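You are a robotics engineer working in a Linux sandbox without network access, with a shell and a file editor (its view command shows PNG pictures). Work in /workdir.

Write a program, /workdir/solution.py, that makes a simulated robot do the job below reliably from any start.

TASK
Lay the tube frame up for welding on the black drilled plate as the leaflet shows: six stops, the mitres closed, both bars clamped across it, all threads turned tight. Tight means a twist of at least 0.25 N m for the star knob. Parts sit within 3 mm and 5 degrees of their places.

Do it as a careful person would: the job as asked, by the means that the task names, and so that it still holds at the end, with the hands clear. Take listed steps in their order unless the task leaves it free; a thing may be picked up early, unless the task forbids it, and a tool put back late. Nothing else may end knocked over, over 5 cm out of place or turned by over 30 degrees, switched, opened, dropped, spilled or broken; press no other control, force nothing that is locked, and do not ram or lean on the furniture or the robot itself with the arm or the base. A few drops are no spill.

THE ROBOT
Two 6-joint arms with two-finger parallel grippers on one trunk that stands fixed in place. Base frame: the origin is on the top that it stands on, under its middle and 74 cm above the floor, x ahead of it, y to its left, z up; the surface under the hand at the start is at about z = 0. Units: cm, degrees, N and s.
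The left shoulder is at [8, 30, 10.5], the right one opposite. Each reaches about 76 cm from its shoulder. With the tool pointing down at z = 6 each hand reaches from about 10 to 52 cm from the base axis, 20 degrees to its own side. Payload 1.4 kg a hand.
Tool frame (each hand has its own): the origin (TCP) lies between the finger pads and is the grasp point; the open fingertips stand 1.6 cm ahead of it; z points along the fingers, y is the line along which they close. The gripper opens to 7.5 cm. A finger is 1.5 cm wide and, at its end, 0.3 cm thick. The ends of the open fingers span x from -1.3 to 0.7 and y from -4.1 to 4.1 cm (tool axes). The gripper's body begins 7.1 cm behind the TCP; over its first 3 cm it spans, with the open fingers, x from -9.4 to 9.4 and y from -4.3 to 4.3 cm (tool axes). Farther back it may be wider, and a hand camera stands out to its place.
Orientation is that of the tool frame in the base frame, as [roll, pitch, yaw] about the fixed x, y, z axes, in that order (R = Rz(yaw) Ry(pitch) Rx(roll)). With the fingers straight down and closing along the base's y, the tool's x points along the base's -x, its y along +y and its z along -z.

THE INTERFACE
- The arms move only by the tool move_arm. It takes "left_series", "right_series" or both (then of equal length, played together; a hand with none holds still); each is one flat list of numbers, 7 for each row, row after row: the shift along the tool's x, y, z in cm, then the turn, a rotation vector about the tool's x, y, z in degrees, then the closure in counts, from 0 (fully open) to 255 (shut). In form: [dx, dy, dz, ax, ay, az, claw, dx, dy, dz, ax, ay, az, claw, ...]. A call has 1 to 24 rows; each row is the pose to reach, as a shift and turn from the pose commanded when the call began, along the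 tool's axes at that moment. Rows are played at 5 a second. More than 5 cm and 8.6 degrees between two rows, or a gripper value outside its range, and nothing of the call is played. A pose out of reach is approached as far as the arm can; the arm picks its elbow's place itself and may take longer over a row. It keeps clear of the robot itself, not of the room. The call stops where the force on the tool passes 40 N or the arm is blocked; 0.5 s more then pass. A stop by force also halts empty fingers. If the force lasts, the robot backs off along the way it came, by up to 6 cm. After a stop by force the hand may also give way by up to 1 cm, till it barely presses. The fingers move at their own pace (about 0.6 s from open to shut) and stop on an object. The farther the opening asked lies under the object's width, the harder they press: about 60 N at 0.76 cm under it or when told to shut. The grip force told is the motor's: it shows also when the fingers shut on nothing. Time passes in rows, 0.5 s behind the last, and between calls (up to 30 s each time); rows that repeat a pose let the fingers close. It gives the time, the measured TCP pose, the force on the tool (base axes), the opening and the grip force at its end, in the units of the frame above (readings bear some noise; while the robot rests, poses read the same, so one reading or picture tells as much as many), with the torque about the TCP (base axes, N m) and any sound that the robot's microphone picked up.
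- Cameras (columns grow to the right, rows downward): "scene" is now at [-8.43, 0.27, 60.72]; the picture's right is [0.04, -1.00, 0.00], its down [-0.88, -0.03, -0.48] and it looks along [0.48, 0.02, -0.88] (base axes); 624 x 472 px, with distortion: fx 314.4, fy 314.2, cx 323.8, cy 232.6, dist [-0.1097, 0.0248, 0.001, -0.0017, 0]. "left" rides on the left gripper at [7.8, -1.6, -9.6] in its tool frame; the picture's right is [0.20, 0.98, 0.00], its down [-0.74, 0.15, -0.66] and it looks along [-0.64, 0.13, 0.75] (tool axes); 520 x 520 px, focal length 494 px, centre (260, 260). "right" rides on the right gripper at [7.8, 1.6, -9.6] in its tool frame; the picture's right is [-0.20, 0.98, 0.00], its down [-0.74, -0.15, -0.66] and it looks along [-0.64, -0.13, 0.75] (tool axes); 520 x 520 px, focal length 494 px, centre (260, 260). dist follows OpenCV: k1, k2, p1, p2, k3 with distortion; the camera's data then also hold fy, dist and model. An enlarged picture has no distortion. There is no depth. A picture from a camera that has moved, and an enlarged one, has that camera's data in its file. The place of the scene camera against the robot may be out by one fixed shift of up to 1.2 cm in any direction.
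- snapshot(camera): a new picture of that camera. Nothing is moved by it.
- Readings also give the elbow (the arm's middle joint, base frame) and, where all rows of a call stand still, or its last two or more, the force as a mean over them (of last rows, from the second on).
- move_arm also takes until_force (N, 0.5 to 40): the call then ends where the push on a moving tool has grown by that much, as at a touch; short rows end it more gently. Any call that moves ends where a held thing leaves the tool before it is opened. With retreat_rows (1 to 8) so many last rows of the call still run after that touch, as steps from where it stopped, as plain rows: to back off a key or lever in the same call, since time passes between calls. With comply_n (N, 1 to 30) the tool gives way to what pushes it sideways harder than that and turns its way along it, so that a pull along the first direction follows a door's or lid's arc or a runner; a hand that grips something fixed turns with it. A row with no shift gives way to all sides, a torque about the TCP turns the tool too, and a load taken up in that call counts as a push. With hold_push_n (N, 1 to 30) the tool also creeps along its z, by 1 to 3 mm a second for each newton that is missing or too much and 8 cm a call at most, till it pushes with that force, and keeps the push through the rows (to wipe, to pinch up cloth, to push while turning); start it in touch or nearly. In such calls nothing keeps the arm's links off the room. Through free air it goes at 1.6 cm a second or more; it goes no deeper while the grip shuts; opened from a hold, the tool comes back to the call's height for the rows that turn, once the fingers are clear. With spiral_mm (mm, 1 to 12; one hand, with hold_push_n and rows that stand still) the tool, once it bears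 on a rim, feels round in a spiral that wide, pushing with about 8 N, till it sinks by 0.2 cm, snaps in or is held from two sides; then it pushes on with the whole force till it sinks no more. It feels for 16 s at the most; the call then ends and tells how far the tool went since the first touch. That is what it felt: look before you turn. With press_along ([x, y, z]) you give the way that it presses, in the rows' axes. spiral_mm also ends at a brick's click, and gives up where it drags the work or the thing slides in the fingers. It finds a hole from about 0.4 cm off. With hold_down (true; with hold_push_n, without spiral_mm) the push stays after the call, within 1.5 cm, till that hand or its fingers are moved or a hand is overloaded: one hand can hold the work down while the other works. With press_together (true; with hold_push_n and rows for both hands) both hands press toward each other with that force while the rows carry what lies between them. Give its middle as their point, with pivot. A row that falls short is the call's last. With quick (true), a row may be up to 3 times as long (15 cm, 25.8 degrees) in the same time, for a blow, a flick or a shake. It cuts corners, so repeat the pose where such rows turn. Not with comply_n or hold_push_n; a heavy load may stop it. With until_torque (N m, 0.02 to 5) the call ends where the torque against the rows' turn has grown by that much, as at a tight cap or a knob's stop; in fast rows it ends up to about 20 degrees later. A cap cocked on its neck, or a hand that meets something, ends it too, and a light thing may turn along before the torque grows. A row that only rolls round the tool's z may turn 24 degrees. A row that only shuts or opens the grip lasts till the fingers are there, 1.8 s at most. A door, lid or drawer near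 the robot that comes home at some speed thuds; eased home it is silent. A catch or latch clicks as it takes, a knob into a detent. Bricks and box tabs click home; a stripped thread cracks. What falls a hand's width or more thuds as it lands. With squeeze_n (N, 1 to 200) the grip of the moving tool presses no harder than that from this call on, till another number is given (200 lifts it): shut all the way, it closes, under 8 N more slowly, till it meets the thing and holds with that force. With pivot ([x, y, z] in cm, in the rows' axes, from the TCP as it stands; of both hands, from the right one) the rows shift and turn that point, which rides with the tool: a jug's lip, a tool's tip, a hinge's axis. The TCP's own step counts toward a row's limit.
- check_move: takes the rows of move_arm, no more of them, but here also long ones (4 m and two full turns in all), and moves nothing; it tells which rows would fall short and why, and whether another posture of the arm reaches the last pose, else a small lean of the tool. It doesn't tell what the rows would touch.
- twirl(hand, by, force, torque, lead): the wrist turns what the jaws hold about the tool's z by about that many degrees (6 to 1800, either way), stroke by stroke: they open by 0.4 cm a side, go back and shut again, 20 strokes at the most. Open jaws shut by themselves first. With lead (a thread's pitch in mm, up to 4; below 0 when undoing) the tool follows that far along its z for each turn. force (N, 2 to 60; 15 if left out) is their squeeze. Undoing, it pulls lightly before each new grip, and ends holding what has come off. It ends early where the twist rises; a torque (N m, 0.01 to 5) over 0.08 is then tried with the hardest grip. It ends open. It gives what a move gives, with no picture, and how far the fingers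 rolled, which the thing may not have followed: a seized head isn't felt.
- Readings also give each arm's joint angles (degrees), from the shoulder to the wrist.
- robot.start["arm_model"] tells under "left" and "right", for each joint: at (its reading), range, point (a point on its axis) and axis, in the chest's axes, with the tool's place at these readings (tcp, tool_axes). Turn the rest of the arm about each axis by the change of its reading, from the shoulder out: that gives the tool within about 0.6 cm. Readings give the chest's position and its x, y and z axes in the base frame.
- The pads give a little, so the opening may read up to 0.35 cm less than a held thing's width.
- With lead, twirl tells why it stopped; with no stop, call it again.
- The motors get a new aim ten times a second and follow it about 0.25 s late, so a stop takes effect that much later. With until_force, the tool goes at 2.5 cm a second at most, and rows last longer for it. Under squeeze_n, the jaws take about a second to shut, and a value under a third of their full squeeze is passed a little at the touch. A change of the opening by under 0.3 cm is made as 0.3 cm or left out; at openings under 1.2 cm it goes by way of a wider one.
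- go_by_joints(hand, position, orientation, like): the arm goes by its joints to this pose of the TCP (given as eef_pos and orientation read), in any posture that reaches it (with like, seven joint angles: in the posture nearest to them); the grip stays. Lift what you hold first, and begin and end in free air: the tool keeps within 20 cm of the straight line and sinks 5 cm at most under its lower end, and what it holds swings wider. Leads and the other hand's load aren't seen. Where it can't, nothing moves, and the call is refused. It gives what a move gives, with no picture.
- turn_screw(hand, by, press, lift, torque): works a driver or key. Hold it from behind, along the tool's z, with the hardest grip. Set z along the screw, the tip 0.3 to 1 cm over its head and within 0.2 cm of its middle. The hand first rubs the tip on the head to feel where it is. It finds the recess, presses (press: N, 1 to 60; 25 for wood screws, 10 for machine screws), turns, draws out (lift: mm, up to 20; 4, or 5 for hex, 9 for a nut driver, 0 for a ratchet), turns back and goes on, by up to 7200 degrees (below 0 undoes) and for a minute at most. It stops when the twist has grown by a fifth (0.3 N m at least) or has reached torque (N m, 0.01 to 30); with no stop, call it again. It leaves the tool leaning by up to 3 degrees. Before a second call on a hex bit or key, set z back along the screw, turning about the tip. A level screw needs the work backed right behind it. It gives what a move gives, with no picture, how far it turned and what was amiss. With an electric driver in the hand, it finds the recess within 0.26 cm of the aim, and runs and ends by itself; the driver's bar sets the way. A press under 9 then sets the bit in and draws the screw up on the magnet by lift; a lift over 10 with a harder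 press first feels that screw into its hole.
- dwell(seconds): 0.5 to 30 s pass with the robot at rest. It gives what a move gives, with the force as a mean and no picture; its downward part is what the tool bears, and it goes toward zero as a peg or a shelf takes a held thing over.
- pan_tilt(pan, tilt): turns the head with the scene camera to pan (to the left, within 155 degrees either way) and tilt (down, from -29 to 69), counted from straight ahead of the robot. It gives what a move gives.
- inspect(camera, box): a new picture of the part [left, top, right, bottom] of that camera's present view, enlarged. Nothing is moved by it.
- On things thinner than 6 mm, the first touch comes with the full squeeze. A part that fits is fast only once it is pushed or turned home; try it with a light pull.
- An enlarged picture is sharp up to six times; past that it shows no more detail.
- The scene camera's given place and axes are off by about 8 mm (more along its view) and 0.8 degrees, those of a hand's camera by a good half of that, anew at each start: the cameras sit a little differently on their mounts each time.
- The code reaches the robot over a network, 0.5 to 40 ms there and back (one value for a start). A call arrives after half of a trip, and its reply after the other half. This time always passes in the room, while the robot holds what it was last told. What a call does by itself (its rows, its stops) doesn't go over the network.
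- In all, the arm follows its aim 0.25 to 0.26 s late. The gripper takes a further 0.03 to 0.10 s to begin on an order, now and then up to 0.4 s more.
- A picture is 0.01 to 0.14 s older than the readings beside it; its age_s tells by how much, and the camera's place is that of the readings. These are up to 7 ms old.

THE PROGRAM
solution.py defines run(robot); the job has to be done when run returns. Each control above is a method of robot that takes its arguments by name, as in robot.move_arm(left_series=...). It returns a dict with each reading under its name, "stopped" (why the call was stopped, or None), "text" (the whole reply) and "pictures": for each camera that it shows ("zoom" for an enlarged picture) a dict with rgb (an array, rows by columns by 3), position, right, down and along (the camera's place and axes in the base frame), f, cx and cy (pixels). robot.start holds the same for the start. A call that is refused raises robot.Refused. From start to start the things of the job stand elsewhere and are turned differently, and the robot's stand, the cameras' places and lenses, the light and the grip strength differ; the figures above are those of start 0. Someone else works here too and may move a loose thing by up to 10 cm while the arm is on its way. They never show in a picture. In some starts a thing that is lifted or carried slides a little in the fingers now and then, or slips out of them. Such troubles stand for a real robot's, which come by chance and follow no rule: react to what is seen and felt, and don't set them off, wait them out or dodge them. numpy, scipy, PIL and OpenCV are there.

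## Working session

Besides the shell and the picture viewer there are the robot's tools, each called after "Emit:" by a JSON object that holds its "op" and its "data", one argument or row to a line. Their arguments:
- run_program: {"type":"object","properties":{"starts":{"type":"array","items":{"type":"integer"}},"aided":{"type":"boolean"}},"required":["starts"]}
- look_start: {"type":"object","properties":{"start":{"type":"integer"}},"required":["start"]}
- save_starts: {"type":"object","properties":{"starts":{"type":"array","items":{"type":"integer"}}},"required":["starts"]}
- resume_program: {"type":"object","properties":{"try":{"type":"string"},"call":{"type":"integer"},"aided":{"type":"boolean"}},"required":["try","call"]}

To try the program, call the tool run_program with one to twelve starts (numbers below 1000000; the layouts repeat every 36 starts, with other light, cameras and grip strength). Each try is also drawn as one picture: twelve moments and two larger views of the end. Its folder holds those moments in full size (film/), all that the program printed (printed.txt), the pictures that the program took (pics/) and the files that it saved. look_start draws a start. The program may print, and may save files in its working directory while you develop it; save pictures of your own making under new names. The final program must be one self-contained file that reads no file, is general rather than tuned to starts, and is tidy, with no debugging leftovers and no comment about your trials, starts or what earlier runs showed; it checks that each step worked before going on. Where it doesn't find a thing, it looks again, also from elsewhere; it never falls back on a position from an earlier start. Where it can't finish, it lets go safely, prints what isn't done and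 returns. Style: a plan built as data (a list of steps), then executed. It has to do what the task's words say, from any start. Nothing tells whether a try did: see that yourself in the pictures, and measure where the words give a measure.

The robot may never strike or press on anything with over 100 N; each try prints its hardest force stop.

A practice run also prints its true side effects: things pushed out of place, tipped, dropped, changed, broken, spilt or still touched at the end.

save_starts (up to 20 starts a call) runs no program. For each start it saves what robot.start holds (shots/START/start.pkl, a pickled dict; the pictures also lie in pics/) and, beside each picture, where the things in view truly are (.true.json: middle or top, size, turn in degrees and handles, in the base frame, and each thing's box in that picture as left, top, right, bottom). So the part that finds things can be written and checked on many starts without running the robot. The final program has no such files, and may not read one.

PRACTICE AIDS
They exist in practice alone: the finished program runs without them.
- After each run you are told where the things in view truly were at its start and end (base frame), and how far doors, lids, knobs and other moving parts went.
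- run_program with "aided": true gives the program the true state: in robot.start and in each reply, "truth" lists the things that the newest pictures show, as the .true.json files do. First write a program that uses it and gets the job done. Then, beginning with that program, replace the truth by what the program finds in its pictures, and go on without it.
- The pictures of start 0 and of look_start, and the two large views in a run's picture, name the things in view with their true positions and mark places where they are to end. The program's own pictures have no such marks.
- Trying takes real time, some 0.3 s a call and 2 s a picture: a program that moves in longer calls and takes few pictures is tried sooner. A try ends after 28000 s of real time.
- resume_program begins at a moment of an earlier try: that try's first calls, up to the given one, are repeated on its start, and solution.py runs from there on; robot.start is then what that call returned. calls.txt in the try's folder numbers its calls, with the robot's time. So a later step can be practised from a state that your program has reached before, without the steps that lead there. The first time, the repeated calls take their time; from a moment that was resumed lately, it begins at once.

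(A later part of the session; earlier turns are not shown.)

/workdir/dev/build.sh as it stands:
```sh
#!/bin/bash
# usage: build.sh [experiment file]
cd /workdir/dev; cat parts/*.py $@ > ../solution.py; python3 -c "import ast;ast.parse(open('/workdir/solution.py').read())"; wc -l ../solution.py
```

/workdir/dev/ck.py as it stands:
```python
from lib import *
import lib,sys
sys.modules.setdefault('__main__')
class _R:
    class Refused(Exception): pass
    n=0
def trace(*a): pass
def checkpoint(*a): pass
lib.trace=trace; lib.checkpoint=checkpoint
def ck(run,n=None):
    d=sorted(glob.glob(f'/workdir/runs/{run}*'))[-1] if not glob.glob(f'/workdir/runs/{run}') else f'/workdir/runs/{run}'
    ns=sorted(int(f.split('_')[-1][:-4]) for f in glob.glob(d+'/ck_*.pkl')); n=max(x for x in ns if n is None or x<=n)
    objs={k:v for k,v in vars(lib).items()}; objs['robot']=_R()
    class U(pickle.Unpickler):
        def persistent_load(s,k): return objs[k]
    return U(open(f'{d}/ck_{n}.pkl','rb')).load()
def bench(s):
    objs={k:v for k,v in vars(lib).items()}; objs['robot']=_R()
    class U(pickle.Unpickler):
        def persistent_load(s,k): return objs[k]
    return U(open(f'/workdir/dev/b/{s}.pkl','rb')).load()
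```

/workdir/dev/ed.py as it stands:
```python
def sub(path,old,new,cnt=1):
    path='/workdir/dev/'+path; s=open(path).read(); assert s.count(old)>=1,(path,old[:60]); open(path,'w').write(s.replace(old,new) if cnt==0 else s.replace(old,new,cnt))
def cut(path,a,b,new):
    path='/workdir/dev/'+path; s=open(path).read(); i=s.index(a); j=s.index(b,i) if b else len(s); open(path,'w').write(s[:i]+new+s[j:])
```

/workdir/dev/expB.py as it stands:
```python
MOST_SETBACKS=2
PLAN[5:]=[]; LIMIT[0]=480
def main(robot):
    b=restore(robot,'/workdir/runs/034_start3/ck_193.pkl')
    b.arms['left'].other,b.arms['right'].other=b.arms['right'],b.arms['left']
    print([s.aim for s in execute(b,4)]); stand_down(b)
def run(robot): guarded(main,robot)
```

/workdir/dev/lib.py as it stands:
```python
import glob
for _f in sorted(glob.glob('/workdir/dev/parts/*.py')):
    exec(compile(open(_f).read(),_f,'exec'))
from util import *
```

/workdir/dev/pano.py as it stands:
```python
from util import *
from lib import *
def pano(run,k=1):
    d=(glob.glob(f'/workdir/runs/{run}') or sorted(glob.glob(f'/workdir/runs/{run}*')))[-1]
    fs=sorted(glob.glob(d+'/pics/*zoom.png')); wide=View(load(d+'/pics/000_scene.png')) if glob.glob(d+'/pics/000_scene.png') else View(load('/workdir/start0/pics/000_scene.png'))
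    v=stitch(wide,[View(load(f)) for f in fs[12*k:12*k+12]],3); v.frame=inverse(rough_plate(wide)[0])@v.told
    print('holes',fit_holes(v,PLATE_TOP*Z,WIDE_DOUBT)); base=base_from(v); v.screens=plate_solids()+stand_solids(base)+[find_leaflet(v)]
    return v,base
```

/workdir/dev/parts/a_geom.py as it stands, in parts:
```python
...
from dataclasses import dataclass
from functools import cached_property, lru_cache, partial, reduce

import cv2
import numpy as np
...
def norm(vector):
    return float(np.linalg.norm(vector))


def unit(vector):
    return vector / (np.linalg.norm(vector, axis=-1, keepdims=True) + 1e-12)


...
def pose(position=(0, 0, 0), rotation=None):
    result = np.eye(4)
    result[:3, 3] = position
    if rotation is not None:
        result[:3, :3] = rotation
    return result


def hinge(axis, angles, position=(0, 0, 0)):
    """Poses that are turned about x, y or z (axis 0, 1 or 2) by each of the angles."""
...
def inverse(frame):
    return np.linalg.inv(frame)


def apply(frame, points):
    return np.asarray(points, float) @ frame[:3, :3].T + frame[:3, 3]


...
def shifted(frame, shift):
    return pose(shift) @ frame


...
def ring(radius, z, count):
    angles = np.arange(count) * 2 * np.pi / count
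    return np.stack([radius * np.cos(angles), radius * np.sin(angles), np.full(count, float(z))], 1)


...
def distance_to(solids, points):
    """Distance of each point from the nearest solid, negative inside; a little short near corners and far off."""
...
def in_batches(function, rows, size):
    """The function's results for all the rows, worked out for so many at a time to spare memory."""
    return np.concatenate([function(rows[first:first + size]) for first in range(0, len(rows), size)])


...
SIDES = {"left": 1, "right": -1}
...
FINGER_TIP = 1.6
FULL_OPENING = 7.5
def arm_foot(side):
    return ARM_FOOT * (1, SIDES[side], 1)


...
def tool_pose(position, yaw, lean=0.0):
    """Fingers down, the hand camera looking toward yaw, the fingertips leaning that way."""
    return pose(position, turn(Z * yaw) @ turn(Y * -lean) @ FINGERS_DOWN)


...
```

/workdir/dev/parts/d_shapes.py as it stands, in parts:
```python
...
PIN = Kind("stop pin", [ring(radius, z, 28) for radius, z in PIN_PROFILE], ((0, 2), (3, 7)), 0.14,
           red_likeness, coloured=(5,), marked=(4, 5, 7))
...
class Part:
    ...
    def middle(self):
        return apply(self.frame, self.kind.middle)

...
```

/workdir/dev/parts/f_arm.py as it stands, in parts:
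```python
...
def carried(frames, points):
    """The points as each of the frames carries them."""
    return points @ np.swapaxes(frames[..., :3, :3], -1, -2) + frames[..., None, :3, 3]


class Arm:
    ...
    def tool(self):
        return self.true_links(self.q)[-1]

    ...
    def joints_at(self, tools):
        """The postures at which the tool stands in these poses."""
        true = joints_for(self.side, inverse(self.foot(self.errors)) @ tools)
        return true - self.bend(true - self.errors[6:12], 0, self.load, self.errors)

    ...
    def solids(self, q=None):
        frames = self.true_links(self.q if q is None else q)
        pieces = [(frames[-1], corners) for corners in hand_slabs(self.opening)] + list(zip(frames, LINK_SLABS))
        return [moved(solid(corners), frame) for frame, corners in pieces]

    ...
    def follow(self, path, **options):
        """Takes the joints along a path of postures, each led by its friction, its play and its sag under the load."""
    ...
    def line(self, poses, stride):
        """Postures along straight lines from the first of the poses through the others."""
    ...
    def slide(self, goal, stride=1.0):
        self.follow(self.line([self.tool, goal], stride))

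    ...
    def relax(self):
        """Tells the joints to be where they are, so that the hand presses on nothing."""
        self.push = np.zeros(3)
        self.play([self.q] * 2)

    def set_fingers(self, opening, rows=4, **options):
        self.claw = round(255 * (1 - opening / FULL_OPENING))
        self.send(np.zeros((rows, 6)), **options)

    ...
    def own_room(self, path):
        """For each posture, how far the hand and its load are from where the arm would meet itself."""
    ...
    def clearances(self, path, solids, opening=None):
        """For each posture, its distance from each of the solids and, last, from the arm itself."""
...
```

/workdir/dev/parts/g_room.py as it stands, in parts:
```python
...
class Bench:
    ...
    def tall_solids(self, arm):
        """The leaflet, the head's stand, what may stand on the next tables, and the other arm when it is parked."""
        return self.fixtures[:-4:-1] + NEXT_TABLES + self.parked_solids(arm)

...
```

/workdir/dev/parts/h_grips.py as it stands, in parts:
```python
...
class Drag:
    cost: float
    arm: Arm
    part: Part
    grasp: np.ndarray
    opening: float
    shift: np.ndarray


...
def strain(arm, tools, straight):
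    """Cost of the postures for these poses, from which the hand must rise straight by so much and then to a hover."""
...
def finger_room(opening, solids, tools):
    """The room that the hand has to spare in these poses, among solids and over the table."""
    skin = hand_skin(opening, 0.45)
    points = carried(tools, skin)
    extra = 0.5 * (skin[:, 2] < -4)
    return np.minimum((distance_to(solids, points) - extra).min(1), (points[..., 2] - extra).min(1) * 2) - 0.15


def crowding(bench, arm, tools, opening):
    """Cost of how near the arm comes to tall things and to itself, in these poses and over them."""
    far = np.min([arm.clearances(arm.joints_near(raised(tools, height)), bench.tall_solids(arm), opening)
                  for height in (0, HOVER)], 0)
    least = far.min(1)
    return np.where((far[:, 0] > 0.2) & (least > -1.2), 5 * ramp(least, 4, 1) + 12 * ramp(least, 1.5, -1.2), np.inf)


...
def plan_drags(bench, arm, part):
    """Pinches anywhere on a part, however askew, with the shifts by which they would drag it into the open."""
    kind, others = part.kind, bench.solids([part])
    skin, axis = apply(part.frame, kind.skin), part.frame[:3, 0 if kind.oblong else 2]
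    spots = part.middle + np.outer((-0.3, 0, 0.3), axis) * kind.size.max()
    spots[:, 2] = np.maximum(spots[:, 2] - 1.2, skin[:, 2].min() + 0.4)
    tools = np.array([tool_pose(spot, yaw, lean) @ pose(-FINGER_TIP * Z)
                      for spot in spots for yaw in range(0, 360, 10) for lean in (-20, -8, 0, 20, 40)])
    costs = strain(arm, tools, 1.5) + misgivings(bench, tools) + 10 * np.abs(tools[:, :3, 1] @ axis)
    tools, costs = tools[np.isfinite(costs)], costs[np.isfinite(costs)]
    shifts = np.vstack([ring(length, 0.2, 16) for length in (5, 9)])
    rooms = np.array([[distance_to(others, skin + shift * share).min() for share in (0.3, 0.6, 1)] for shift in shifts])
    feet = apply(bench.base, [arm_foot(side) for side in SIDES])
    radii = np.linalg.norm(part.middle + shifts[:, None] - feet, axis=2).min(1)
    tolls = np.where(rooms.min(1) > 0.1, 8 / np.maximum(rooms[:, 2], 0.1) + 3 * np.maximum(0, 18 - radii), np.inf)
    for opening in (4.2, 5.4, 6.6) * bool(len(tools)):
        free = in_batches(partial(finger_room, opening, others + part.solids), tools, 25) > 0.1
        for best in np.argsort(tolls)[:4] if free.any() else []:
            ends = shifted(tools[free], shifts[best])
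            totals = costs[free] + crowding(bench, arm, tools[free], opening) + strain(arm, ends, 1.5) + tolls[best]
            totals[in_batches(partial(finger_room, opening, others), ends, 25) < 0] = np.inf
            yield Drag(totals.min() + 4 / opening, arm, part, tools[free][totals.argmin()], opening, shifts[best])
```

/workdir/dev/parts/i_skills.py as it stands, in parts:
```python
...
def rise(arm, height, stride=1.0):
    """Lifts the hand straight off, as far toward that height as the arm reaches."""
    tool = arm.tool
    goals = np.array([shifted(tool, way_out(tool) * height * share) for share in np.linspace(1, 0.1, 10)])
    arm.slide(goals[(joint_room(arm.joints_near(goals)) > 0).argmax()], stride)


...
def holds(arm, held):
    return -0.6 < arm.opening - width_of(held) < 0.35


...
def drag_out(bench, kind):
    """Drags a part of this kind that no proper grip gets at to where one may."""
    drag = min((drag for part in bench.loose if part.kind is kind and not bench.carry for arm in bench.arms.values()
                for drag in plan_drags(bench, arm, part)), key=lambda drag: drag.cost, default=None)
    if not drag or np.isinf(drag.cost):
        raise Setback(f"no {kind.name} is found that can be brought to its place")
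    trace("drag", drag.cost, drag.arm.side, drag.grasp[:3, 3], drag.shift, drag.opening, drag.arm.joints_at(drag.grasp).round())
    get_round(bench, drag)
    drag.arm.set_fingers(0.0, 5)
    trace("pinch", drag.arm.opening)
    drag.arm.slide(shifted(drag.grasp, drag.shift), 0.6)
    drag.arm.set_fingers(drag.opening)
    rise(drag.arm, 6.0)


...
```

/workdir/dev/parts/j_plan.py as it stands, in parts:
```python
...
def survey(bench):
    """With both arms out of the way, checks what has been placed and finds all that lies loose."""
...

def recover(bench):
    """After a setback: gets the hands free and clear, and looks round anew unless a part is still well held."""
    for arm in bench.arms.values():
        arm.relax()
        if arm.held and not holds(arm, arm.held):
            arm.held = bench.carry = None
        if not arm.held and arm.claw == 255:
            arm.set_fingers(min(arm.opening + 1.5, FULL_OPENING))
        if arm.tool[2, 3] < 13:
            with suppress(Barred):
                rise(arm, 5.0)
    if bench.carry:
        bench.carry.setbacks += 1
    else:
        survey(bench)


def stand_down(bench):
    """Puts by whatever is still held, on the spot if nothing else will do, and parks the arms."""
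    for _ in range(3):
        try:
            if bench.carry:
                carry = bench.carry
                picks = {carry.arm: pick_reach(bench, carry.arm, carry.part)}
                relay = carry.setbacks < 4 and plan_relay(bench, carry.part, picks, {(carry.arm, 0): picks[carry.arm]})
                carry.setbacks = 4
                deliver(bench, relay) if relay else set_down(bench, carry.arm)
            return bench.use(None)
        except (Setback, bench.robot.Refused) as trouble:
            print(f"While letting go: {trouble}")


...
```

```bash
cd /workdir/dev; export OMP_NUM_THREADS=1; python3 - <<'E'
from ck import *
np.set_printoptions(precision=2,suppress=True,linewidth=170)
b=ck('034_start3',193); a=b.arms['right']
part=[p for p in b.loose if p.kind is PIN][0]; others=b.solids([part])
for lvl in (0.5,1.1):
 for yaw in (280,290,300,310,320,30,40,50):
  for lean in (-8,0,10):
    s=apply(part.frame,lvl*Z); s[2]=0.4; T=(tool_pose(s,yaw,lean)@pose(-FINGER_TIP*Z))[None]
    q=a.joints_at(T); o=a.own_room(q)
    if o>-0.6: print(lvl,yaw,lean,o,strain(a,T,1.5),[finger_room(op,part.solids,T).round(1).item() for op in (3.5,4.2,5.4,6.6)],finger_room(4.2,others,T),crowding(b,a,T,4.2),a.clearances(q,b.tall_solids(a),4.2).round(1))
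E
```

```text
0.5 280 -8 [-0.23] [0.45] [-0.9, -1.1, -1.3, -1.3] [0.51] [inf] [[30.1 13.5 17.1 36.5 85.2 59.2 59.2 55.  47.2 51.  35.9 34.7 39.7 42.3 -1.2]]
0.5 290 -8 [0.55] [0.44] [-0.9, -1.1, -1.1, -0.9] [0.2] [13.73] [[29.  14.3 17.1 37.1 86.3 59.8 59.8 55.6 47.4 51.5 35.5 35.3 40.2 43.  -0.5]]
0.5 290 0 [-0.16] [0.45] [-1.0, -1.2, -1.2, -1.0] [0.65] [16.84] [[29.9 14.6 15.7 39.9 85.2 57.4 57.4 53.6 45.4 49.1 34.5 34.3 41.2 42.  -1.2]]
0.5 300 -8 [1.35] [0.44] [-0.8, -0.8, -0.6, -0.3] [-0.04] [10.24] [[28.  15.1 16.8 38.  87.1 60.1 60.1 55.9 48.  51.8 35.1 36.3 40.6 43.7  0.3]]
0.5 300 0 [0.56] [0.44] [-0.8, -0.8, -0.7, -0.4] [0.38] [13.64] [[28.9 15.2 15.6 40.5 85.9 57.7 57.7 53.5 45.9 49.4 34.  35.4 41.4 42.4 -0.4]]
0.5 300 10 [-0.43] [0.51] [-0.9, -0.9, -0.8, -0.6] [0.41] [inf] [[30.2 15.3 14.1 42.1 86.5 54.9 54.9 50.9 47.2 48.1 33.1 34.5 42.8 44.5 -1.4]]
0.5 310 -8 [0.98] [0.43] [-0.5, -0.5, -0.2, 0.2] [-0.2] [11.77] [[27.1 15.8 17.  39.1 87.9 60.3 60.3 56.1 48.4 52.  35.9 37.3 40.8 44.3 -0. ]]
0.5 310 0 [0.95] [0.43] [-0.6, -0.5, -0.2, 0.1] [0.3] [11.87] [[28.2 15.9 15.5 41.3 86.6 57.8 57.8 53.6 46.5 49.5 35.4 36.8 41.6 42.9 -0. ]]
0.5 310 10 [0.23] [0.51] [-0.7, -0.7, -0.4, -0.0] [0.41] [15.1] [[29.6 15.1 13.9 42.3 86.8 54.9 54.9 50.9 47.3 48.2 34.8 36.2 42.8 44.6 -0.8]]
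0.5 320 -8 [-0.26] [0.43] [-0.2, -0.2, 0.2, 0.5] [-0.34] [inf] [[26.4 16.3 17.  40.4 88.5 60.4 60.4 56.2 48.7 52.1 37.1 38.3 41.1 44.7 -1.3]]
0.5 320 0 [-0.26] [0.42] [-0.3, -0.3, 0.2, 0.6] [0.15] [inf] [[27.8 16.5 16.2 42.  87.2 58.  58.  53.8 47.  49.7 37.  38.1 41.8 43.4 -1.3]]
0.5 30 -8 [-0.36] [0.44] [0.1, 0.2, 0.5, 0.5] [-0.6] [inf] [[26.4 18.4 18.8 44.9 89.3 59.4 59.4 55.2 49.4 51.1 36.2 31.4 42.1 45.6 -1.4]]
0.5 40 -8 [0.5] [0.44] [-0.1, -0.1, 0.4, 0.5] [-0.4] [13.89] [[26.9 18.8 18.2 44.  88.2 59.1 59.1 54.9 49.2 50.8 36.  31.2 42.6 45.7 -0.5]]
0.5 40 0 [0.12] [0.44] [-0.2, -0.1, 0.4, 0.6] [0.15] [15.58] [[28.  18.8 18.7 43.  89.  57.2 57.2 53.  49.1 50.1 36.6 32.4 43.1 45.6 -0.9]]
0.5 50 -8 [0.19] [0.44] [-0.4, -0.4, 0.0, 0.4] [-0.4] [15.25] [[27.6 18.4 18.2 43.4 87.4 58.7 58.7 54.5 49.6 50.4 35.4 31.6 42.5 46.2 -0.8]]
0.5 50 0 [-0.45] [0.46] [-0.5, -0.4, -0.0, 0.4] [0.3] [inf] [[28.6 18.8 18.  42.2 88.4 56.9 56.9 53.  49.2 50.5 36.3 32.8 43.  46.4 -1.5]]
1.1 290 -8 [0.09] [0.45] [-1.2, -1.2, -1.1, -0.9] [0.51] [15.71] [[29.6 13.9 17.3 37.  85.8 59.5 59.5 55.3 47.2 51.3 35.8 35.7 40.1 42.4 -0.9]]
1.1 300 -8 [0.89] [0.45] [-1.0, -0.9, -0.6, -0.3] [0.2] [12.2] [[28.5 14.8 16.9 37.9 86.7 59.8 59.8 55.6 47.5 51.5 35.1 36.6 40.5 43.2 -0.1]]
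1.1 300 0 [0.09] [0.45] [-1.0, -1.0, -0.7, -0.4] [0.65] [15.72] [[29.5 14.9 15.6 40.4 85.4 57.3 57.3 53.5 45.7 49.  34.4 35.8 41.4 42.3 -0.9]]
1.1 310 -8 [0.63] [0.44] [-0.7, -0.5, -0.2, 0.2] [0.02] [13.3] [[27.7 15.5 16.4 39.  87.5 60.  60.  55.8 47.9 51.7 36.2 37.6 40.8 43.7 -0.4]]
1.1 310 0 [0.65] [0.44] [-0.8, -0.6, -0.2, 0.1] [0.58] [13.24] [[28.7 15.6 15.2 41.1 86.1 57.5 57.5 53.4 46.3 49.2 35.8 37.1 41.6 42.8 -0.4]]
1.1 310 10 [-0.24] [0.52] [-0.9, -0.7, -0.4, -0.0] [0.41] [inf] [[30.2 14.9 13.9 42.2 86.3 54.4 54.4 50.4 47.4 48.1 35.2 36.5 42.6 44.5 -1.2]]
1.1 320 -8 [-0.59] [0.44] [-0.5, -0.2, 0.2, 0.5] [-0.16] [inf] [[26.9 16.2 17.2 40.3 88.1 60.1 60.1 55.9 48.2 51.8 37.5 38.6 41.1 44.1 -1.6]]
1.1 320 0 [-0.53] [0.44] [-0.5, -0.3, 0.2, 0.6] [0.43] [inf] [[28.3 16.3 16.3 42.  86.8 57.6 57.6 53.4 46.9 49.3 37.3 38.5 41.9 43.4 -1.5]]
1.1 30 -8 [-0.57] [0.44] [-0.1, 0.2, 0.5, 0.5] [-0.45] [inf] [[27.  18.7 18.4 44.8 89.3 59.1 59.1 54.9 48.9 50.8 36.3 31.5 42.5 45.7 -1.6]]
1.1 40 -8 [0.2] [0.45] [-0.3, -0.1, 0.4, 0.5] [-0.4] [15.24] [[27.5 18.8 18.3 44.  88.2 58.7 58.7 54.5 49.4 50.4 35.7 31.5 42.2 45.6 -0.8]]
1.1 40 0 [-0.47] [0.46] [-0.4, -0.1, 0.4, 0.6] [0.43] [inf] [[28.5 18.9 18.2 43.  89.1 56.8 56.8 53.  49.2 50.3 36.6 32.7 43.  46.1 -1.5]]
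1.1 50 -8 [-0.4] [0.46] [-0.6, -0.4, 0.0, 0.4] [-0.4] [inf] [[28.2 18.6 17.7 43.4 87.5 58.4 58.4 54.2 49.4 50.7 35.4 31.9 42.8 46.2 -1.4]]
```

```bash
cd /workdir/dev; sed -i 's/for opening in (4.2, 5.4, 6.6) \*/for opening in (4.2, 5.8, FULL_OPENING) */' parts/h_grips.py; export OMP_NUM_THREADS=1; python3 - <<'E'
from ck import *
np.set_printoptions(precision=2,suppress=True,linewidth=170)
b=ck('034_start3',193)
part=[p for p in b.loose if p.kind is PIN][0]
for a in b.arms.values():
  for d in plan_drags(b,a,part):
        q=a.joints_at(d.grasp)
        if d.cost<1e3: print(a.side,round(d.cost,1),apply(inverse(b.base),d.grasp[:3,3]),d.opening,d.shift,q.round(),a.own_room(q[None]),d.grasp[:3,1]@part.frame[:3,2])
E
./build.sh harness.py expB.py
```

```text
2675 ../solution.py
```

```bash
cd /workdir/dev; export OMP_NUM_THREADS=1; python3 - <<'E'
from ck import *
np.set_printoptions(precision=2,suppress=True,linewidth=170)
b=ck('034_start3',193); a=b.arms['right']
part=[p for p in b.loose if p.kind is PIN][0]; others=b.solids([part])
for lvl in (0.54,1.08):
 for yaw in (300,310,320,40,50):
  for lean in (-8,-4,0):
    s=apply(part.frame,lvl*Z); s[2]=0.4; T=(tool_pose(s,yaw,lean)@pose(-FINGER_TIP*Z))[None]
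    q=a.joints_at(T); o=a.own_room(q); E=shifted(T,np.array([3.5,3.5,0.2]))
    if o>-0.3: print(lvl,yaw,lean,o,[finger_room(op,part.solids,T).round(1).item() for op in (5.8,6.6,7.5)],[finger_room(op,others,T).round(1).item() for op in (5.8,6.6,7.5)],crowding(b,a,T,7.5),finger_room(7.5,others,E))
E
```

```text
0.54 300 -8 [1.32] [-0.5, -0.3, -0.1] [-0.3, -0.5, -0.7] [10.37] [-0.36]
0.54 300 -4 [0.92] [-0.6, -0.4, -0.2] [-0.1, -0.2, -0.4] [12.01] [-0.52]
0.54 300 0 [0.52] [-0.6, -0.4, -0.2] [0.1, -0.1, -0.3] [13.78] [-0.72]
0.54 310 -8 [0.95] [-0.0, 0.2, 0.5] [-0.5, -0.5, -0.7] [11.88] [-0.98]
0.54 310 -4 [1.12] [-0.1, 0.2, 0.4] [-0.2, -0.4, -0.5] [11.12] [-1.13]
0.54 310 0 [0.93] [-0.1, 0.1, 0.4] [0.0, -0.1, -0.4] [11.97] [-1.24]
0.54 320 -8 [-0.28] [0.4, 0.5, 0.5] [-0.5, -0.5, -0.7] [inf] [-1.37]
0.54 320 -4 [-0.19] [0.4, 0.6, 0.6] [-0.2, -0.4, -0.4] [16.97] [-1.35]
0.54 320 0 [-0.28] [0.3, 0.6, 0.6] [-0.0, -0.1, -0.2] [inf] [-1.32]
0.54 40 -8 [0.48] [0.5, 0.5, 0.5] [-0.5, -0.5, -0.7] [13.98] [-1.31]
0.54 40 -4 [0.4] [0.5, 0.6, 0.6] [-0.2, -0.4, -0.4] [14.35] [-1.71]
0.54 40 0 [0.08] [0.5, 0.6, 0.6] [-0.0, -0.1, -0.2] [15.76] [-1.58]
0.54 50 -8 [0.15] [0.2, 0.4, 0.5] [-0.5, -0.5, -0.7] [15.43] [-1.23]
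0.54 50 -4 [-0.17] [0.1, 0.4, 0.6] [-0.2, -0.4, -0.5] [16.87] [-1.23]
1.08 300 -8 [0.91] [-0.5, -0.3, -0.1] [-0.2, -0.3, -0.4] [12.13] [-0.38]
1.08 300 -4 [0.51] [-0.6, -0.4, -0.2] [0.2, 0.0, -0.2] [13.86] [-0.5]
1.08 300 0 [0.1] [-0.6, -0.4, -0.2] [0.3, 0.2, 0.0] [15.65] [-0.7]
1.08 310 -8 [0.64] [-0.0, 0.2, 0.5] [-0.2, -0.3, -0.5] [13.25] [-0.96]
1.08 310 -4 [0.83] [-0.1, 0.2, 0.4] [0.0, -0.1, -0.2] [12.43] [-1.11]
1.08 310 0 [0.65] [-0.1, 0.1, 0.4] [0.3, 0.1, -0.1] [13.2] [-1.16]
1.08 40 -8 [0.21] [0.5, 0.5, 0.5] [-0.4, -0.3, -0.5] [15.2] [-1.48]
1.08 40 -4 [-0.08] [0.5, 0.6, 0.6] [0.0, -0.2, -0.2] [16.46] [-1.53]
```

```bash
cd /workdir/dev; python3 - <<'E'
from ed import *
cut('parts/h_grips.py',"    shifts = np.vstack([ring(length",None,'''    feet = {side: apply(bench.base, arm_foot(side)) for side in SIDES}
    foot, outward, shares = feet[arm.side], (part.middle - feet[arm.side]) * (1, 1, 0), np.linspace(0.2, 1, 5)
    routes = np.array([[pose(foot + 0.3 * Z) @ hinge(2, math.degrees(arc * share / norm(outward))) @ pose(unit(outward) * out * share ** 3 - foot)
                        for share in shares] for arc in (-12, -8, -4, 0, 4, 8, 12) for out in (-6, 0, 5, 8) if arc or out])
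    rooms = distance_to(others, carried(routes, skin)).min(2)
    radii = np.linalg.norm(carried(routes[:, -1], part.middle[None]) - list(feet.values()), axis=2).min(1)
    tolls = np.where(rooms.min(1) > 0.1, 8 / np.maximum(rooms[:, -1], 0.1) + 3 * np.maximum(0, 18 - radii), np.inf)
    for opening in (4.2, 5.4, 6.6) * bool(len(tools)):
        room = in_batches(partial(finger_room, opening, others + part.solids), tools, 25)
        totals = costs + crowding(bench, arm, tools, opening) + np.where(room > -0.1, 0.5 / (np.abs(room + 0.1) + 0.1), np.inf)
        for best, route in product(np.argsort(totals)[:3], np.argsort(tolls)[:6]):
            poses = routes[route] @ tools[best]
            if finger_room(opening - 2, others, poses).min() > -0.1:
                cost = totals[best] + tolls[route] + strain(arm, poses, 1.5).max()
                yield Drag(cost, arm, part, tools[best], opening, routes[route])
''')
sub('parts/h_grips.py',"with the shifts by which they would drag it into the open.","with motions round the arm's foot that drag it into the open.")
sub('parts/h_grips.py',"    shift: np.ndarray\n","    route: np.ndarray\n")
sub('parts/a_geom.py',"partial, reduce\n","partial, reduce\nfrom itertools import product\n")
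sub('parts/i_skills.py',"drag.shift, drag.opening","(drag.route[-1] @ drag.grasp)[:3, 3], drag.opening")
sub('parts/i_skills.py',"    drag.arm.slide(shifted(drag.grasp, drag.shift), 0.6)\n","    drag.arm.follow(drag.arm.line([drag.arm.tool, *drag.route @ drag.grasp], 0.6))\n")
E
export OMP_NUM_THREADS=1; time python3 - <<'E'
from ck import *
np.set_printoptions(precision=2,suppress=True,linewidth=170)
b=ck('034_start3',193)
part=[p for p in b.loose if p.kind is PIN][0]
for a in b.arms.values():
  for d in plan_drags(b,a,part):
        q=a.joints_at(d.grasp)
        if d.cost<1e3: print(a.side,round(d.cost,1),apply(inverse(b.base),d.grasp[:3,3]),d.opening,apply(inverse(b.base)@d.route[-1],part.middle),q.round(),a.own_room(q[None]),d.grasp[:3,1]@part.frame[:3,2])
E
./build.sh harness.py expB.py
```

```text
right 39.5 [ 17.09 -32.63   2.  ] 6.6 [ 17.52 -39.35   1.5 ] [-24. -27. 149.  57.  -0. -23.] [0.65] -0.7899689360582424
right 50.4 [ 17.09 -32.63   2.  ] 6.6 [ 15.76 -28.71   1.5 ] [-24. -27. 149.  57.  -0. -23.] [0.65] -0.7899689360582424
right 33.8 [ 15.61 -32.85   1.98] 6.6 [ 19.85 -41.25   1.5 ] [-31. -20. 148.  60.   2. -16.] [-0.16] -0.7899689360582424
right 53.7 [ 15.61 -32.85   1.98] 6.6 [ 15.76 -28.71   1.5 ] [-31. -20. 148.  60.   2. -16.] [-0.16] -0.7899689360582424
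2679 ../solution.py
real	0m2.343s
user	0m2.170s
sys	0m0.172s
```

Emit:
{"op": "resume_program", "data": {
  "try": "034_start3",
  "call": 193,
  "aided": true
}}

```text
start 3: the program ran to its end; ended at 552 s after 84 calls; force stops 0; side effects: none; picture: runs/040_start3/film.png
truly, at the start (base frame, cm): stop pin middle [15.4, -18.9, 2.7], turned 11.0 degrees; stop pin middle [30.6, -48.3, 2.7], turned -16.0 degrees; stop pin middle [18.4, -9.8, 2.7], turned -12.0 degrees; stop pin middle [26.2, -28.6, 2.7], turned -148.0 degrees; stop pin middle [48.5, -41.1, 2.7], turned -135.0 degrees; stop pin middle [14.6, -32.6, 1.2], turned 92.0 degrees; long mitred tube middle [37.0, 14.5, 1.3], turned -3.0 degrees; long mitred tube middle [32.9, 19.8, 1.3], turned -3.0 degrees; short mitred tube middle [38.1, 27.2, 1.3], turned 6.0 degrees; short mitred tube middle [32.3, 37.2, 1.3], turned 162.0 degrees; orange clamp bar middle [42.6, -58.5, 0.7], turned 94.0 degrees; orange clamp bar middle [16.8, -47.1, 0.7], turned -143.0 degrees; star knob middle [28.0, -61.1, 1.5], turned -27.0 degrees; star knob middle [37.1, -46.8, 1.5], turned -131.0 degrees
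truly, at the end (base frame, cm): stop pin middle [34.5, 6.0, 5.0], turned -4.0 degrees; stop pin middle [24.5, 1.0, 5.0], turned -17.0 degrees; stop pin middle [34.5, -24.0, 5.0], turned -73.0 degrees; stop pin middle [44.5, -19.0, 5.0], turned 62.0 degrees; stop pin middle [24.5, -19.0, 5.0], turned -61.0 degrees; stop pin middle [15.8, -38.9, 1.2], turned -150.0 degrees; long mitred tube middle [37.0, 14.5, 1.3], turned -3.0 degrees; long mitred tube middle [32.9, 19.8, 1.3], turned -3.0 degrees; short mitred tube middle [38.1, 27.2, 1.3], turned 6.0 degrees; short mitred tube middle [32.3, 37.2, 1.3], turned 162.0 degrees; orange clamp bar middle [42.6, -58.5, 0.7], turned 94.0 degrees; orange clamp bar middle [16.8, -47.1, 0.7], turned -143.0 degrees; star knob middle [28.0, -61.1, 1.5], turned -27.0 degrees; star knob middle [37.1, -46.8, 1.5], turned -131.0 degrees
While trying to set the six stops: the right hand would meet the robot at the stop pin
While trying to set the six stops: the right arm was stopped: stopped in row 5 (right hand): the held thing left the tool; the commanded pose is now the measured one
['set the six stops']
While letting go: the right hand does not hold the stop pin
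173s cpu 43 [('move', 40, 93, 335), ('snap', 6, 7, 0), ('chec', 3, 1, 9), ('insp', 34, 31, 0), ('go_b', 1, 1, 0)]
```

```bash
cd /workdir/runs; grep -v "stops so far\| head \|pano\|stock" 040_start3/trace.txt | cut -c1-250 | head -60
```

```text
[193] STEP 4 set the six stops 378.10 420.70
[193] drag 33.78 right [-19.76 -23.8    1.98] [-15.38 -32.37   2.28] 6.60 [-31. -20. 148.  60.   2. -16.]
[197] refind stop p m0.78 s0.78 c0.98 v1.00 #1 [-0.03  0.08  0.01]
[198] TEXT check_move ["right hand would fall short: row 3 (row 3: the arm would meet the robot's body; short by 0.5 cm and 0.0 degrees; no clear posture reaches the last pose from here; it does with the tool turned by [-10.0, 11.0, 2.0] degrees abou
[198] SETBACK the right hand would meet the robot at the stop pin
[220] truth [('stop p', 34.5, 6.0, 5.0, -4.0, 0), ('stop p', 24.5, 1.0, 5.0, -17.0, 0), ('stop p', 34.5, -24.0, 5.0, -73.0, 0), ('stop p', 44.5, -19.0, 5.0, 62.0, 0), ('stop p', 24.5, -19.0, 5.0, -61.0, 0), ('stop p', 14.6, -32.6, 1.2, 92.0, 90), ('l
[220] STEP 4 set the six stops 432.50 443.90
[220] drag 42.59 right [-18.29 -23.56   2.  ] [-16.29 -30.87   2.3 ] 6.60 [-24. -27. 149.  57.  -0. -23.]
[224] refind stop p m0.75 s0.75 c0.98 v1.00 #8 [ 0.04  0.06 -0.04]
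[225] TEXT check_move ['every row is in reach']
[228] refind stop p m0.91 s0.91 c0.95 v1.00 #9 [ 0.05 -0.09  0.03]
[228] miss [-0.1  -0.03 -0.19]
[229] pinch 1.50
[251] truth [('stop p', 34.5, 6.0, 5.0, -4.0, 0), ('stop p', 24.5, 1.0, 5.0, -17.0, 0), ('stop p', 34.5, -24.0, 5.0, -73.0, 0), ('stop p', 44.5, -19.0, 5.0, 62.0, 0), ('stop p', 24.5, -19.0, 5.0, -61.0, 0), ('stop p', 17.3, -37.7, 1.2, 24.0, 90), ('l
[251] carry stop pin right None 60.80 [-15.68 -30.97   1.2 ] [-27.08  21.96   1.2 ] [-45.   5. 132.  62.   5. -12.] [ 78.  43.  74.  66.  20. -74.] 3.10
[255] refind stop p m0.85 s0.85 c0.98 v1.00 #16 [-0.3  -0.09  0.07]
[256] TEXT check_move ['every row is in reach']
[259] refind stop p m0.89 s0.89 c0.98 v1.00 #17 [-0.02 -0.05  0.09]
[259] miss [-0.12 -0.05 -0.19]
[260] grip 2.30 58.70
[261] TEXT move_arm ['stopped in row 5 (right hand): the held thing left the tool; the commanded pose is now the measured one']
[261] SETBACK the right arm was stopped: stopped in row 5 (right hand): the held thing left the tool; the commanded pose is now the measured one
[265] holes 0 [ 0.  0.  0.  0. -0. -0.]
```

```bash
cd /workdir/dev; python3 - <<'E'
from ed import *
cut('parts/j_plan.py',"def recover(bench):","def stand_down(",'''def free_hands(bench):
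    """Takes the strain off both arms, opens fingers that hold nothing and lifts the hands off the work."""
    for arm in bench.arms.values():
        arm.relax()
        if arm.held and not holds(arm, arm.held):
            arm.held = bench.carry = None
        if not arm.held and arm.claw == 255:
            arm.set_fingers(min(arm.opening + 1.5, FULL_OPENING))
        if arm.tool[2, 3] < 13:
            with suppress(Barred):
                rise(arm, 5.0)


def recover(bench):
    """After a setback: looks round anew, unless a part is still well held."""
    free_hands(bench)
    if bench.carry:
        bench.carry.setbacks += 1
    else:
        survey(bench)


''')
sub('parts/j_plan.py',"""        try:
            if bench.carry:
                carry = bench.carry""","""        try:
            free_hands(bench)
            if bench.carry:
                carry = bench.carry""")
E
export OMP_NUM_THREADS=1; (python3 plansim.py $(seq 0 2 35) > /tmp/ps0.txt 2>&1 &); python3 plansim.py $(seq 1 2 35) > /tmp/ps1.txt 2>&1; sleep 20; sort -n /tmp/ps0.txt /tmp/ps1.txt
```

```text
                                    ~~~^^^^^^^^^^^^^^^^^^^^^^^^^^^^^^^^^^^^^^^^^^^^^^^^^^^^^^^^^^^^^^^^
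                  ~^^^
             ~~~~~^^^^^^^^^^^
    b=prep(s); t0=time.time(); out=f'{s}:'
    for s in map(int,sys.argv[1:]): sim(s,[k for k in KIT if k.name[:4] in os.environ.get('K',k.name)])
    for t in T[0]+T[1]:
    for t in truth(run_of(s)):
  File "/workdir/dev/fb.py", line 11, in truth
  File "/workdir/dev/plansim.py", line 13, in sim
  File "/workdir/dev/plansim.py", line 28, in <module>
  File "/workdir/dev/plansim.py", line 5, in prep
0: | st r8 r8 r8 r9 l9 l9 | lo l10 l15 | sh l12 l12 | cl r11 r11 | st r8 r*20 l10 38s
IndexError: list index out of range
Traceback (most recent call last):
1: | st r8 r8 r9 r10 l10 r14 | lo l10 l11 | sh l12 l*20 l12 | cl l10 r12 | st r*15 l8 r*16 l8 29s
```

```bash
cd /workdir/dev; ls; cat /tmp/ps0.txt; cat expA.py; cat build.sh; wc -l parts/*; ps aux | grep plansim | head
```

```text
b
body.py
build.sh
cal1.py
cal2.py
cal3.py
cal4.py
cal5.py
cal6.py
ck.py
crop.py
ed.py
exp1.py
exp10.py
exp11.py
exp12.py
exp2.py
exp3.py
exp4.py
exp5.py
exp6.py
exp7.py
exp8.py
exp9.py
expA.py
expB.py
expK.py
expK2.py
expS.py
exph.py
fb.py
harness.py
keep.py
keep2.py
keep3.py
keep4.py
keep5.py
keep6.py
keep7.py
kin0.py
lag.py
lib.py
mock.py
mont.py
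pano.py
parts
parts_bak1
parts_bak2
parts_bak3
parts_bak4
parts_bak5
plan2.py
plansim.py
plantest.py
srch.py
srch2.py
survlib.py
t1.py
tr.py
util.py
vw.py
why.py
why2.py
wind.py
0: | st r8 r8 r8 r9 l9 l9 | lo l10 l15 | sh l12 l12 | cl r11 r11 | st r8 r*20 l10 38s
2: | st r8 r8 r9 l10 l11 r11 | lo l9 l*22 l10 | sh l12 l17 | cl r10 r11 | st r8 r*16 l8 37s

MOST_SETBACKS=8
def _lens(b):
    trace('winding',[[len(winding_tools(b,a,s)) for a in b.arms.values()] for s in STUDS])
PLAN[13]=Step('skip',_lens)
_run=run
def run(robot): guarded(_run,Proxy(robot))
#!/bin/bash
# usage: build.sh [experiment file]
cd /workdir/dev; cat parts/*.py $@ > ../solution.py; python3 -c "import ast;ast.parse(open('/workdir/solution.py').read())"; wc -l ../solution.py
   292 parts/a_geom.py
   152 parts/b_view.py
   131 parts/c_plate.py
   218 parts/d_shapes.py
   161 parts/e_find.py
   346 parts/f_arm.py
   202 parts/g_room.py
   341 parts/h_grips.py
   535 parts/i_skills.py
   233 parts/j_plan.py
  2611 total
agent    21049  0.0  0.0   4320  2664 ?        S    19:57   0:00 grep plansim
```

```bash
cd /workdir/dev; cat harness.py; cat fb.py; cat plansim.py
```

```text
import pickle,time,os,io,sys
np.set_printoptions(precision=2,suppress=True,linewidth=170)
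LIMIT=[2000]; CALLS=[0]; T0=time.time(); TIMES={}; LAGS=[]
class Proxy:
    def __init__(s,robot,n=0): s.robot=robot; s.n=n; s.start=robot.start; s.Refused=robot.Refused; s.truth=None
    def __getattr__(s,name):
        f=getattr(s.robot,name)
        def call(**kw):
            if s.n>LIMIT[0]: raise SystemExit('call limit')
            t=time.time(); r=f(**kw); s.n+=1; CALLS[0]=s.n; e=TIMES.setdefault(name,[0,0.,0]); e[0]+=1; e[1]+=time.time()-t; e[2]+=len(kw.get('left_series') or kw.get('right_series') or [])//7
            if name not in ('snapshot','inspect'):
                odd=[l for l in r.get('text','').split('\n') if not l.startswith(('t:','left_','right_','chest','head','left joints','right joints','truth'))]
                if odd: trace('TEXT',name,str(odd)[:400])
            if r.get('truth'): s.truth=r['truth']
            return r
        return call
def _objs(robot):
    d={k:v for k,v in globals().items() if isinstance(v,(Kind,type)) and getattr(v,'__module__',None) in (Kind.__module__,)}; d['robot']=robot; return d
def checkpoint(b,name=''):
    objs={id(v):k for k,v in _objs(b.robot).items()}
    class P(pickle.Pickler):
        def persistent_id(s,o): return objs.get(id(o))
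    P(open(f'ck_{b.robot.n}.pkl','wb')).dump(b)
    with open('cks.txt','a') as f: f.write(f'{b.robot.n} {name} {time.time()-T0:.0f}s cpu {time.process_time():.0f} {[(k[:4],v[0],round(v[1]),v[2]) for k,v in TIMES.items()]}\n')
    pickle.dump(LAGS,open('lags.pkl','wb'))
def restore(robot,path):
    CALLS[0]=int(path.split('_')[-1][:-4])
    robot=Proxy(robot,int(path.split('_')[-1][:-4])); objs=_objs(robot)
    class U(pickle.Unpickler):
        def persistent_load(s,k): return objs[k]
    return U(open(path,'rb')).load()
def _overlay(part,v,size=300):
    s=v.scale_at(part.middle); h=min(max(part.kind.size)*0.62+0.8,v.width/2/s); z=size/(2*h*s); c=v.project(part.middle)
    if 2*h*s>=v.width-1: c=np.array([v.width,v.height])/2
    M=np.array([[z,0,size/2-z*c[0]],[0,z,size/2-z*c[1]]]); im=cv2.warpAffine(v.rgb,M,(size,size),flags=cv2.INTER_CUBIC); im=(255*(im/255)**0.8).astype(np.uint8)
    for p in visible_edges(part,v)[1]*z+M[:,2]: cv2.circle(im,(int(p[0]*16),int(p[1]*16)),10,(0,255,0),-1,cv2.LINE_AA,4)
    return im
_N=[0]
def trace(tag,*a):
    out=[];part=None
    for x in a:
        if isinstance(x,Part): part=x; out.append(f'{x.kind.name[:6]} m{x.merit:.2f} s{x.support:.2f} c{x.colour:.2f} v{x.seen:.2f}')
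        elif isinstance(x,View):
            _N[0]+=1; os.makedirs('tr',exist_ok=True); im=_overlay(part,x); cv2.putText(im,f'{_N[0]} {tag}',(3,14),0,0.5,(255,255,0),1); cv2.imwrite(f'tr/{_N[0]:03d}.jpg',im[...,::-1]); out.append(f'#{_N[0]}')
        elif isinstance(x,(float,np.floating)): out.append(f'{x:.2f}')
        else: out.append(str(x))
    with open('trace.txt','a') as f: f.write(' '.join([f'[{CALLS[0]}]',tag]+out)+'\n')

_play=Arm.play
def _logged(s,orders,*a,**k):
    q0=s.q; r=_play(s,orders,*a,**k); LAGS.append(dict(side=s.side,orders=np.array(orders),q0=q0,q=s.q,way=s.way.copy(),load=s.load,trim=s.trim.copy(),by=[sys._getframe(k).f_code.co_name for k in (2,3)])); return r
Arm.play=_logged

def guarded(f,*a):
    try: return f(*a)
    finally: pickle.dump(LAGS,open('lags.pkl','wb')); print(f'{time.time()-T0:.0f}s cpu {time.process_time():.0f}',[(k[:4],v[0],round(v[1]),v[2]) for k,v in TIMES.items()])
def _vget(s): return {k:v for k,v in s.__dict__.items() if k not in ('colour','grey','shade')}
View.__getstate__=_vget
_stock=Bench.take_stock
def _stock2(s,view):
    _stock(s,view); t=getattr(s.robot,'truth',None); _N[0]+=1; os.makedirs('tr',exist_ok=True); im=view.rgb.copy()
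    for p in s.parts():
        for x in visible_edges(p,view)[1]: cv2.circle(im,(int(x[0]),int(x[1])),1,(0,255,0) if p in s.loose else (0,255,255),-1)
    cv2.imwrite(f'tr/pano{_N[0]:03d}.jpg',im[...,::-1]); trace('pano',_N[0])
    if t: trace('truth',[(x['name'][:6],*x['centre'],x['yaw'],x.get('tilt')) for x in t if 'leaf' not in x['name']])
Bench.take_stock=_stock2
import sys,re,ast; sys.path.insert(0,'/workdir/dev')
from ck import *
from pano import pano
import io,contextlib,time
NAME={'stop p':PIN,'long m':LONG_TUBE,'short ':SHORT_TUBE,'orange':BAR,'star k':KNOB}
def run_of(s): return sorted(glob.glob(f'/workdir/runs/0[23][0189]_start{s}'))[-1].split('/')[-1]
def first_ck(r):
    ns=sorted(int(f.split('_')[-1][:-4]) for f in glob.glob(f'/workdir/runs/{r}/ck_*.pkl')); return ck(r,ns[0])
def truth(r):
    T=[ast.literal_eval(l.split('truth ',1)[1]) for l in open(f'/workdir/runs/{r}/trace.txt') if '] truth ' in l][:2]; out=[]
    for t in T[0]+T[1]:
        if t[0] in NAME and t[1:4] not in [o[1:4] for o in out]: out.append(t)
    for cam in ('scene','left','right'):
        f=f"/workdir/shots/{r.split('start')[1]}/pics/000_{cam}.true.json"
        for x in json.load(open(f))['things'] if glob.glob(f) else []:
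            t=(x['name'][:6],*x['centre'],x['yaw'],x.get('tilt'))
            if t[0] in NAME and t[1:4] not in [o[1:4] for o in out]: out.append(t)
    return out
def view_of(r,b):
    v=View.__new__(View); v.__dict__.update(pickle.load(open(f'/workdir/dev/b/v{r.split("start")[1]}.pkl','rb')))
    for k in ('table','colour','grey','shade'): v.__dict__.pop(k,None)
    return v
def report(s,b,T):
    left=list(b.loose); out=f'{s}: n={len(T)} '; errs=[]
    for t in T:
        c=[p for p in left if p.kind is NAME[t[0]] and norm(apply(inverse(b.base),p.middle)-t[1:4])<2]
        if not c: out+=f' MISS{t}'; continue
        p=c[0]; left.remove(p); errs.append(norm(apply(inverse(b.base),p.middle)-t[1:4]))
        if t[5] or p.tilt>3 or p.merit<0.6: out+=f' [{t[0]} {t[1:3]} tilt {t[5]}/{p.tilt:.0f} m{p.merit:.2f}]'
    for p in left:
        if p.kind is not BLOCK: out+=f' EXTRA({p.kind.name},{apply(inverse(b.base),p.middle).round(1)},{p.merit:.2f})'
    if not any(p.kind is BLOCK for p in b.loose): out+=' NOBLOCK'
    print(out,f'err {max(errs):.2f}',flush=True)
if __name__=='__main__':
    redo=sys.argv[1]=='redo'
    for s in (map(int,sys.argv[2:]) if sys.argv[2:] else range(36)):
        r=run_of(s); b=first_ck(r); b.dice=np.random.default_rng(0)
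        b.loose=[]; b.placed={}; b.phantoms=[]; b.failures=[]; b.carry=None; b.tight=set()
        for a in b.arms.values(): a.q=a.parked.copy()
        t0=time.time(); v=view_of(r,b); b.take_stock(v); print(f'{time.time()-t0:.0f}s',end=' ')
        report(s,b,truth(r)); objs={id(v):k for k,v in vars(lib).items() if isinstance(v,(Kind,type)) and getattr(v,'__module__',None)=='lib'}; objs[id(b.robot)]='robot'
        class P(pickle.Pickler):
            def persistent_id(s,o): return objs.get(id(o))
        b.head.wide.__dict__={k:v for k,v in b.head.wide.__dict__.items() if k not in ('colour','grey','shade')}
        P(open(f'/workdir/dev/b/{s}.pkl','wb')).dump(b)
import sys,time,os; sys.path.insert(0,'/workdir/dev')
from fb import *
def prep(s):
    b=bench(s); b.loose=[p for p in b.loose if not (p.kind is KNOB and p.merit<0.6)]
    for t in truth(run_of(s)):
        k=NAME[t[0]]
        if k in b.missing() and all(norm(apply(inverse(b.base),p.middle)-t[1:4])>2.6 for p in b.loose):
            f=b.base@flat_pose(t[1],t[2],0,t[4]+90*(k is BAR))
            if k is KNOB and 12<f[0,3]<14.7 and abs(f[1,3])<17: f[0,3]=14.7
            b.loose.append(Part(k,f))
    return b
def sim(s,kinds=KIT):
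    b=prep(s); t0=time.time(); out=f'{s}:'
    for k in KIT:
        if k in kinds: out+=f' | {k.name[:2]}'
        for _ in range(3*KIT[k]*(k in kinds)):
            if not any(p.kind is k for p in b.loose): break
            c=plan_carry(b,k)
            if not c:
                out+=f' STUCK{[(*apply(inverse(b.base),p.middle)[:2].round().tolist(),round(p.tilt)) for p in b.loose if p.kind is k]}'; break
            out+=f" {c.arm.side[0]}{'' if c.number is not None else '*'}{c.cost:.0f}"+(f"(s{c.style},y{np.degrees(np.arcsin(c.grasp[2,1])):.0f},t{Part(k,c.slot).tilt:.0f})" if k is PIN and (c.style>29 or abs(c.grasp[2,1])>0.1) else '')
            c.part.frame=c.slot
            if c.number is not None: b.loose.remove(c.part); b.placed[k,c.number]=c.part
        for n,S in enumerate(SLOTS[k]): b.placed.setdefault((k,n),Part(k,S))
        b.loose=[p for p in b.loose if p.kind is not k]
    print(out,f'{time.time()-t0:.0f}s',flush=True)
if __name__=='__main__':
    for s in map(int,sys.argv[1:]): sim(s,[k for k in KIT if k.name[:4] in os.environ.get('K',k.name)])
```

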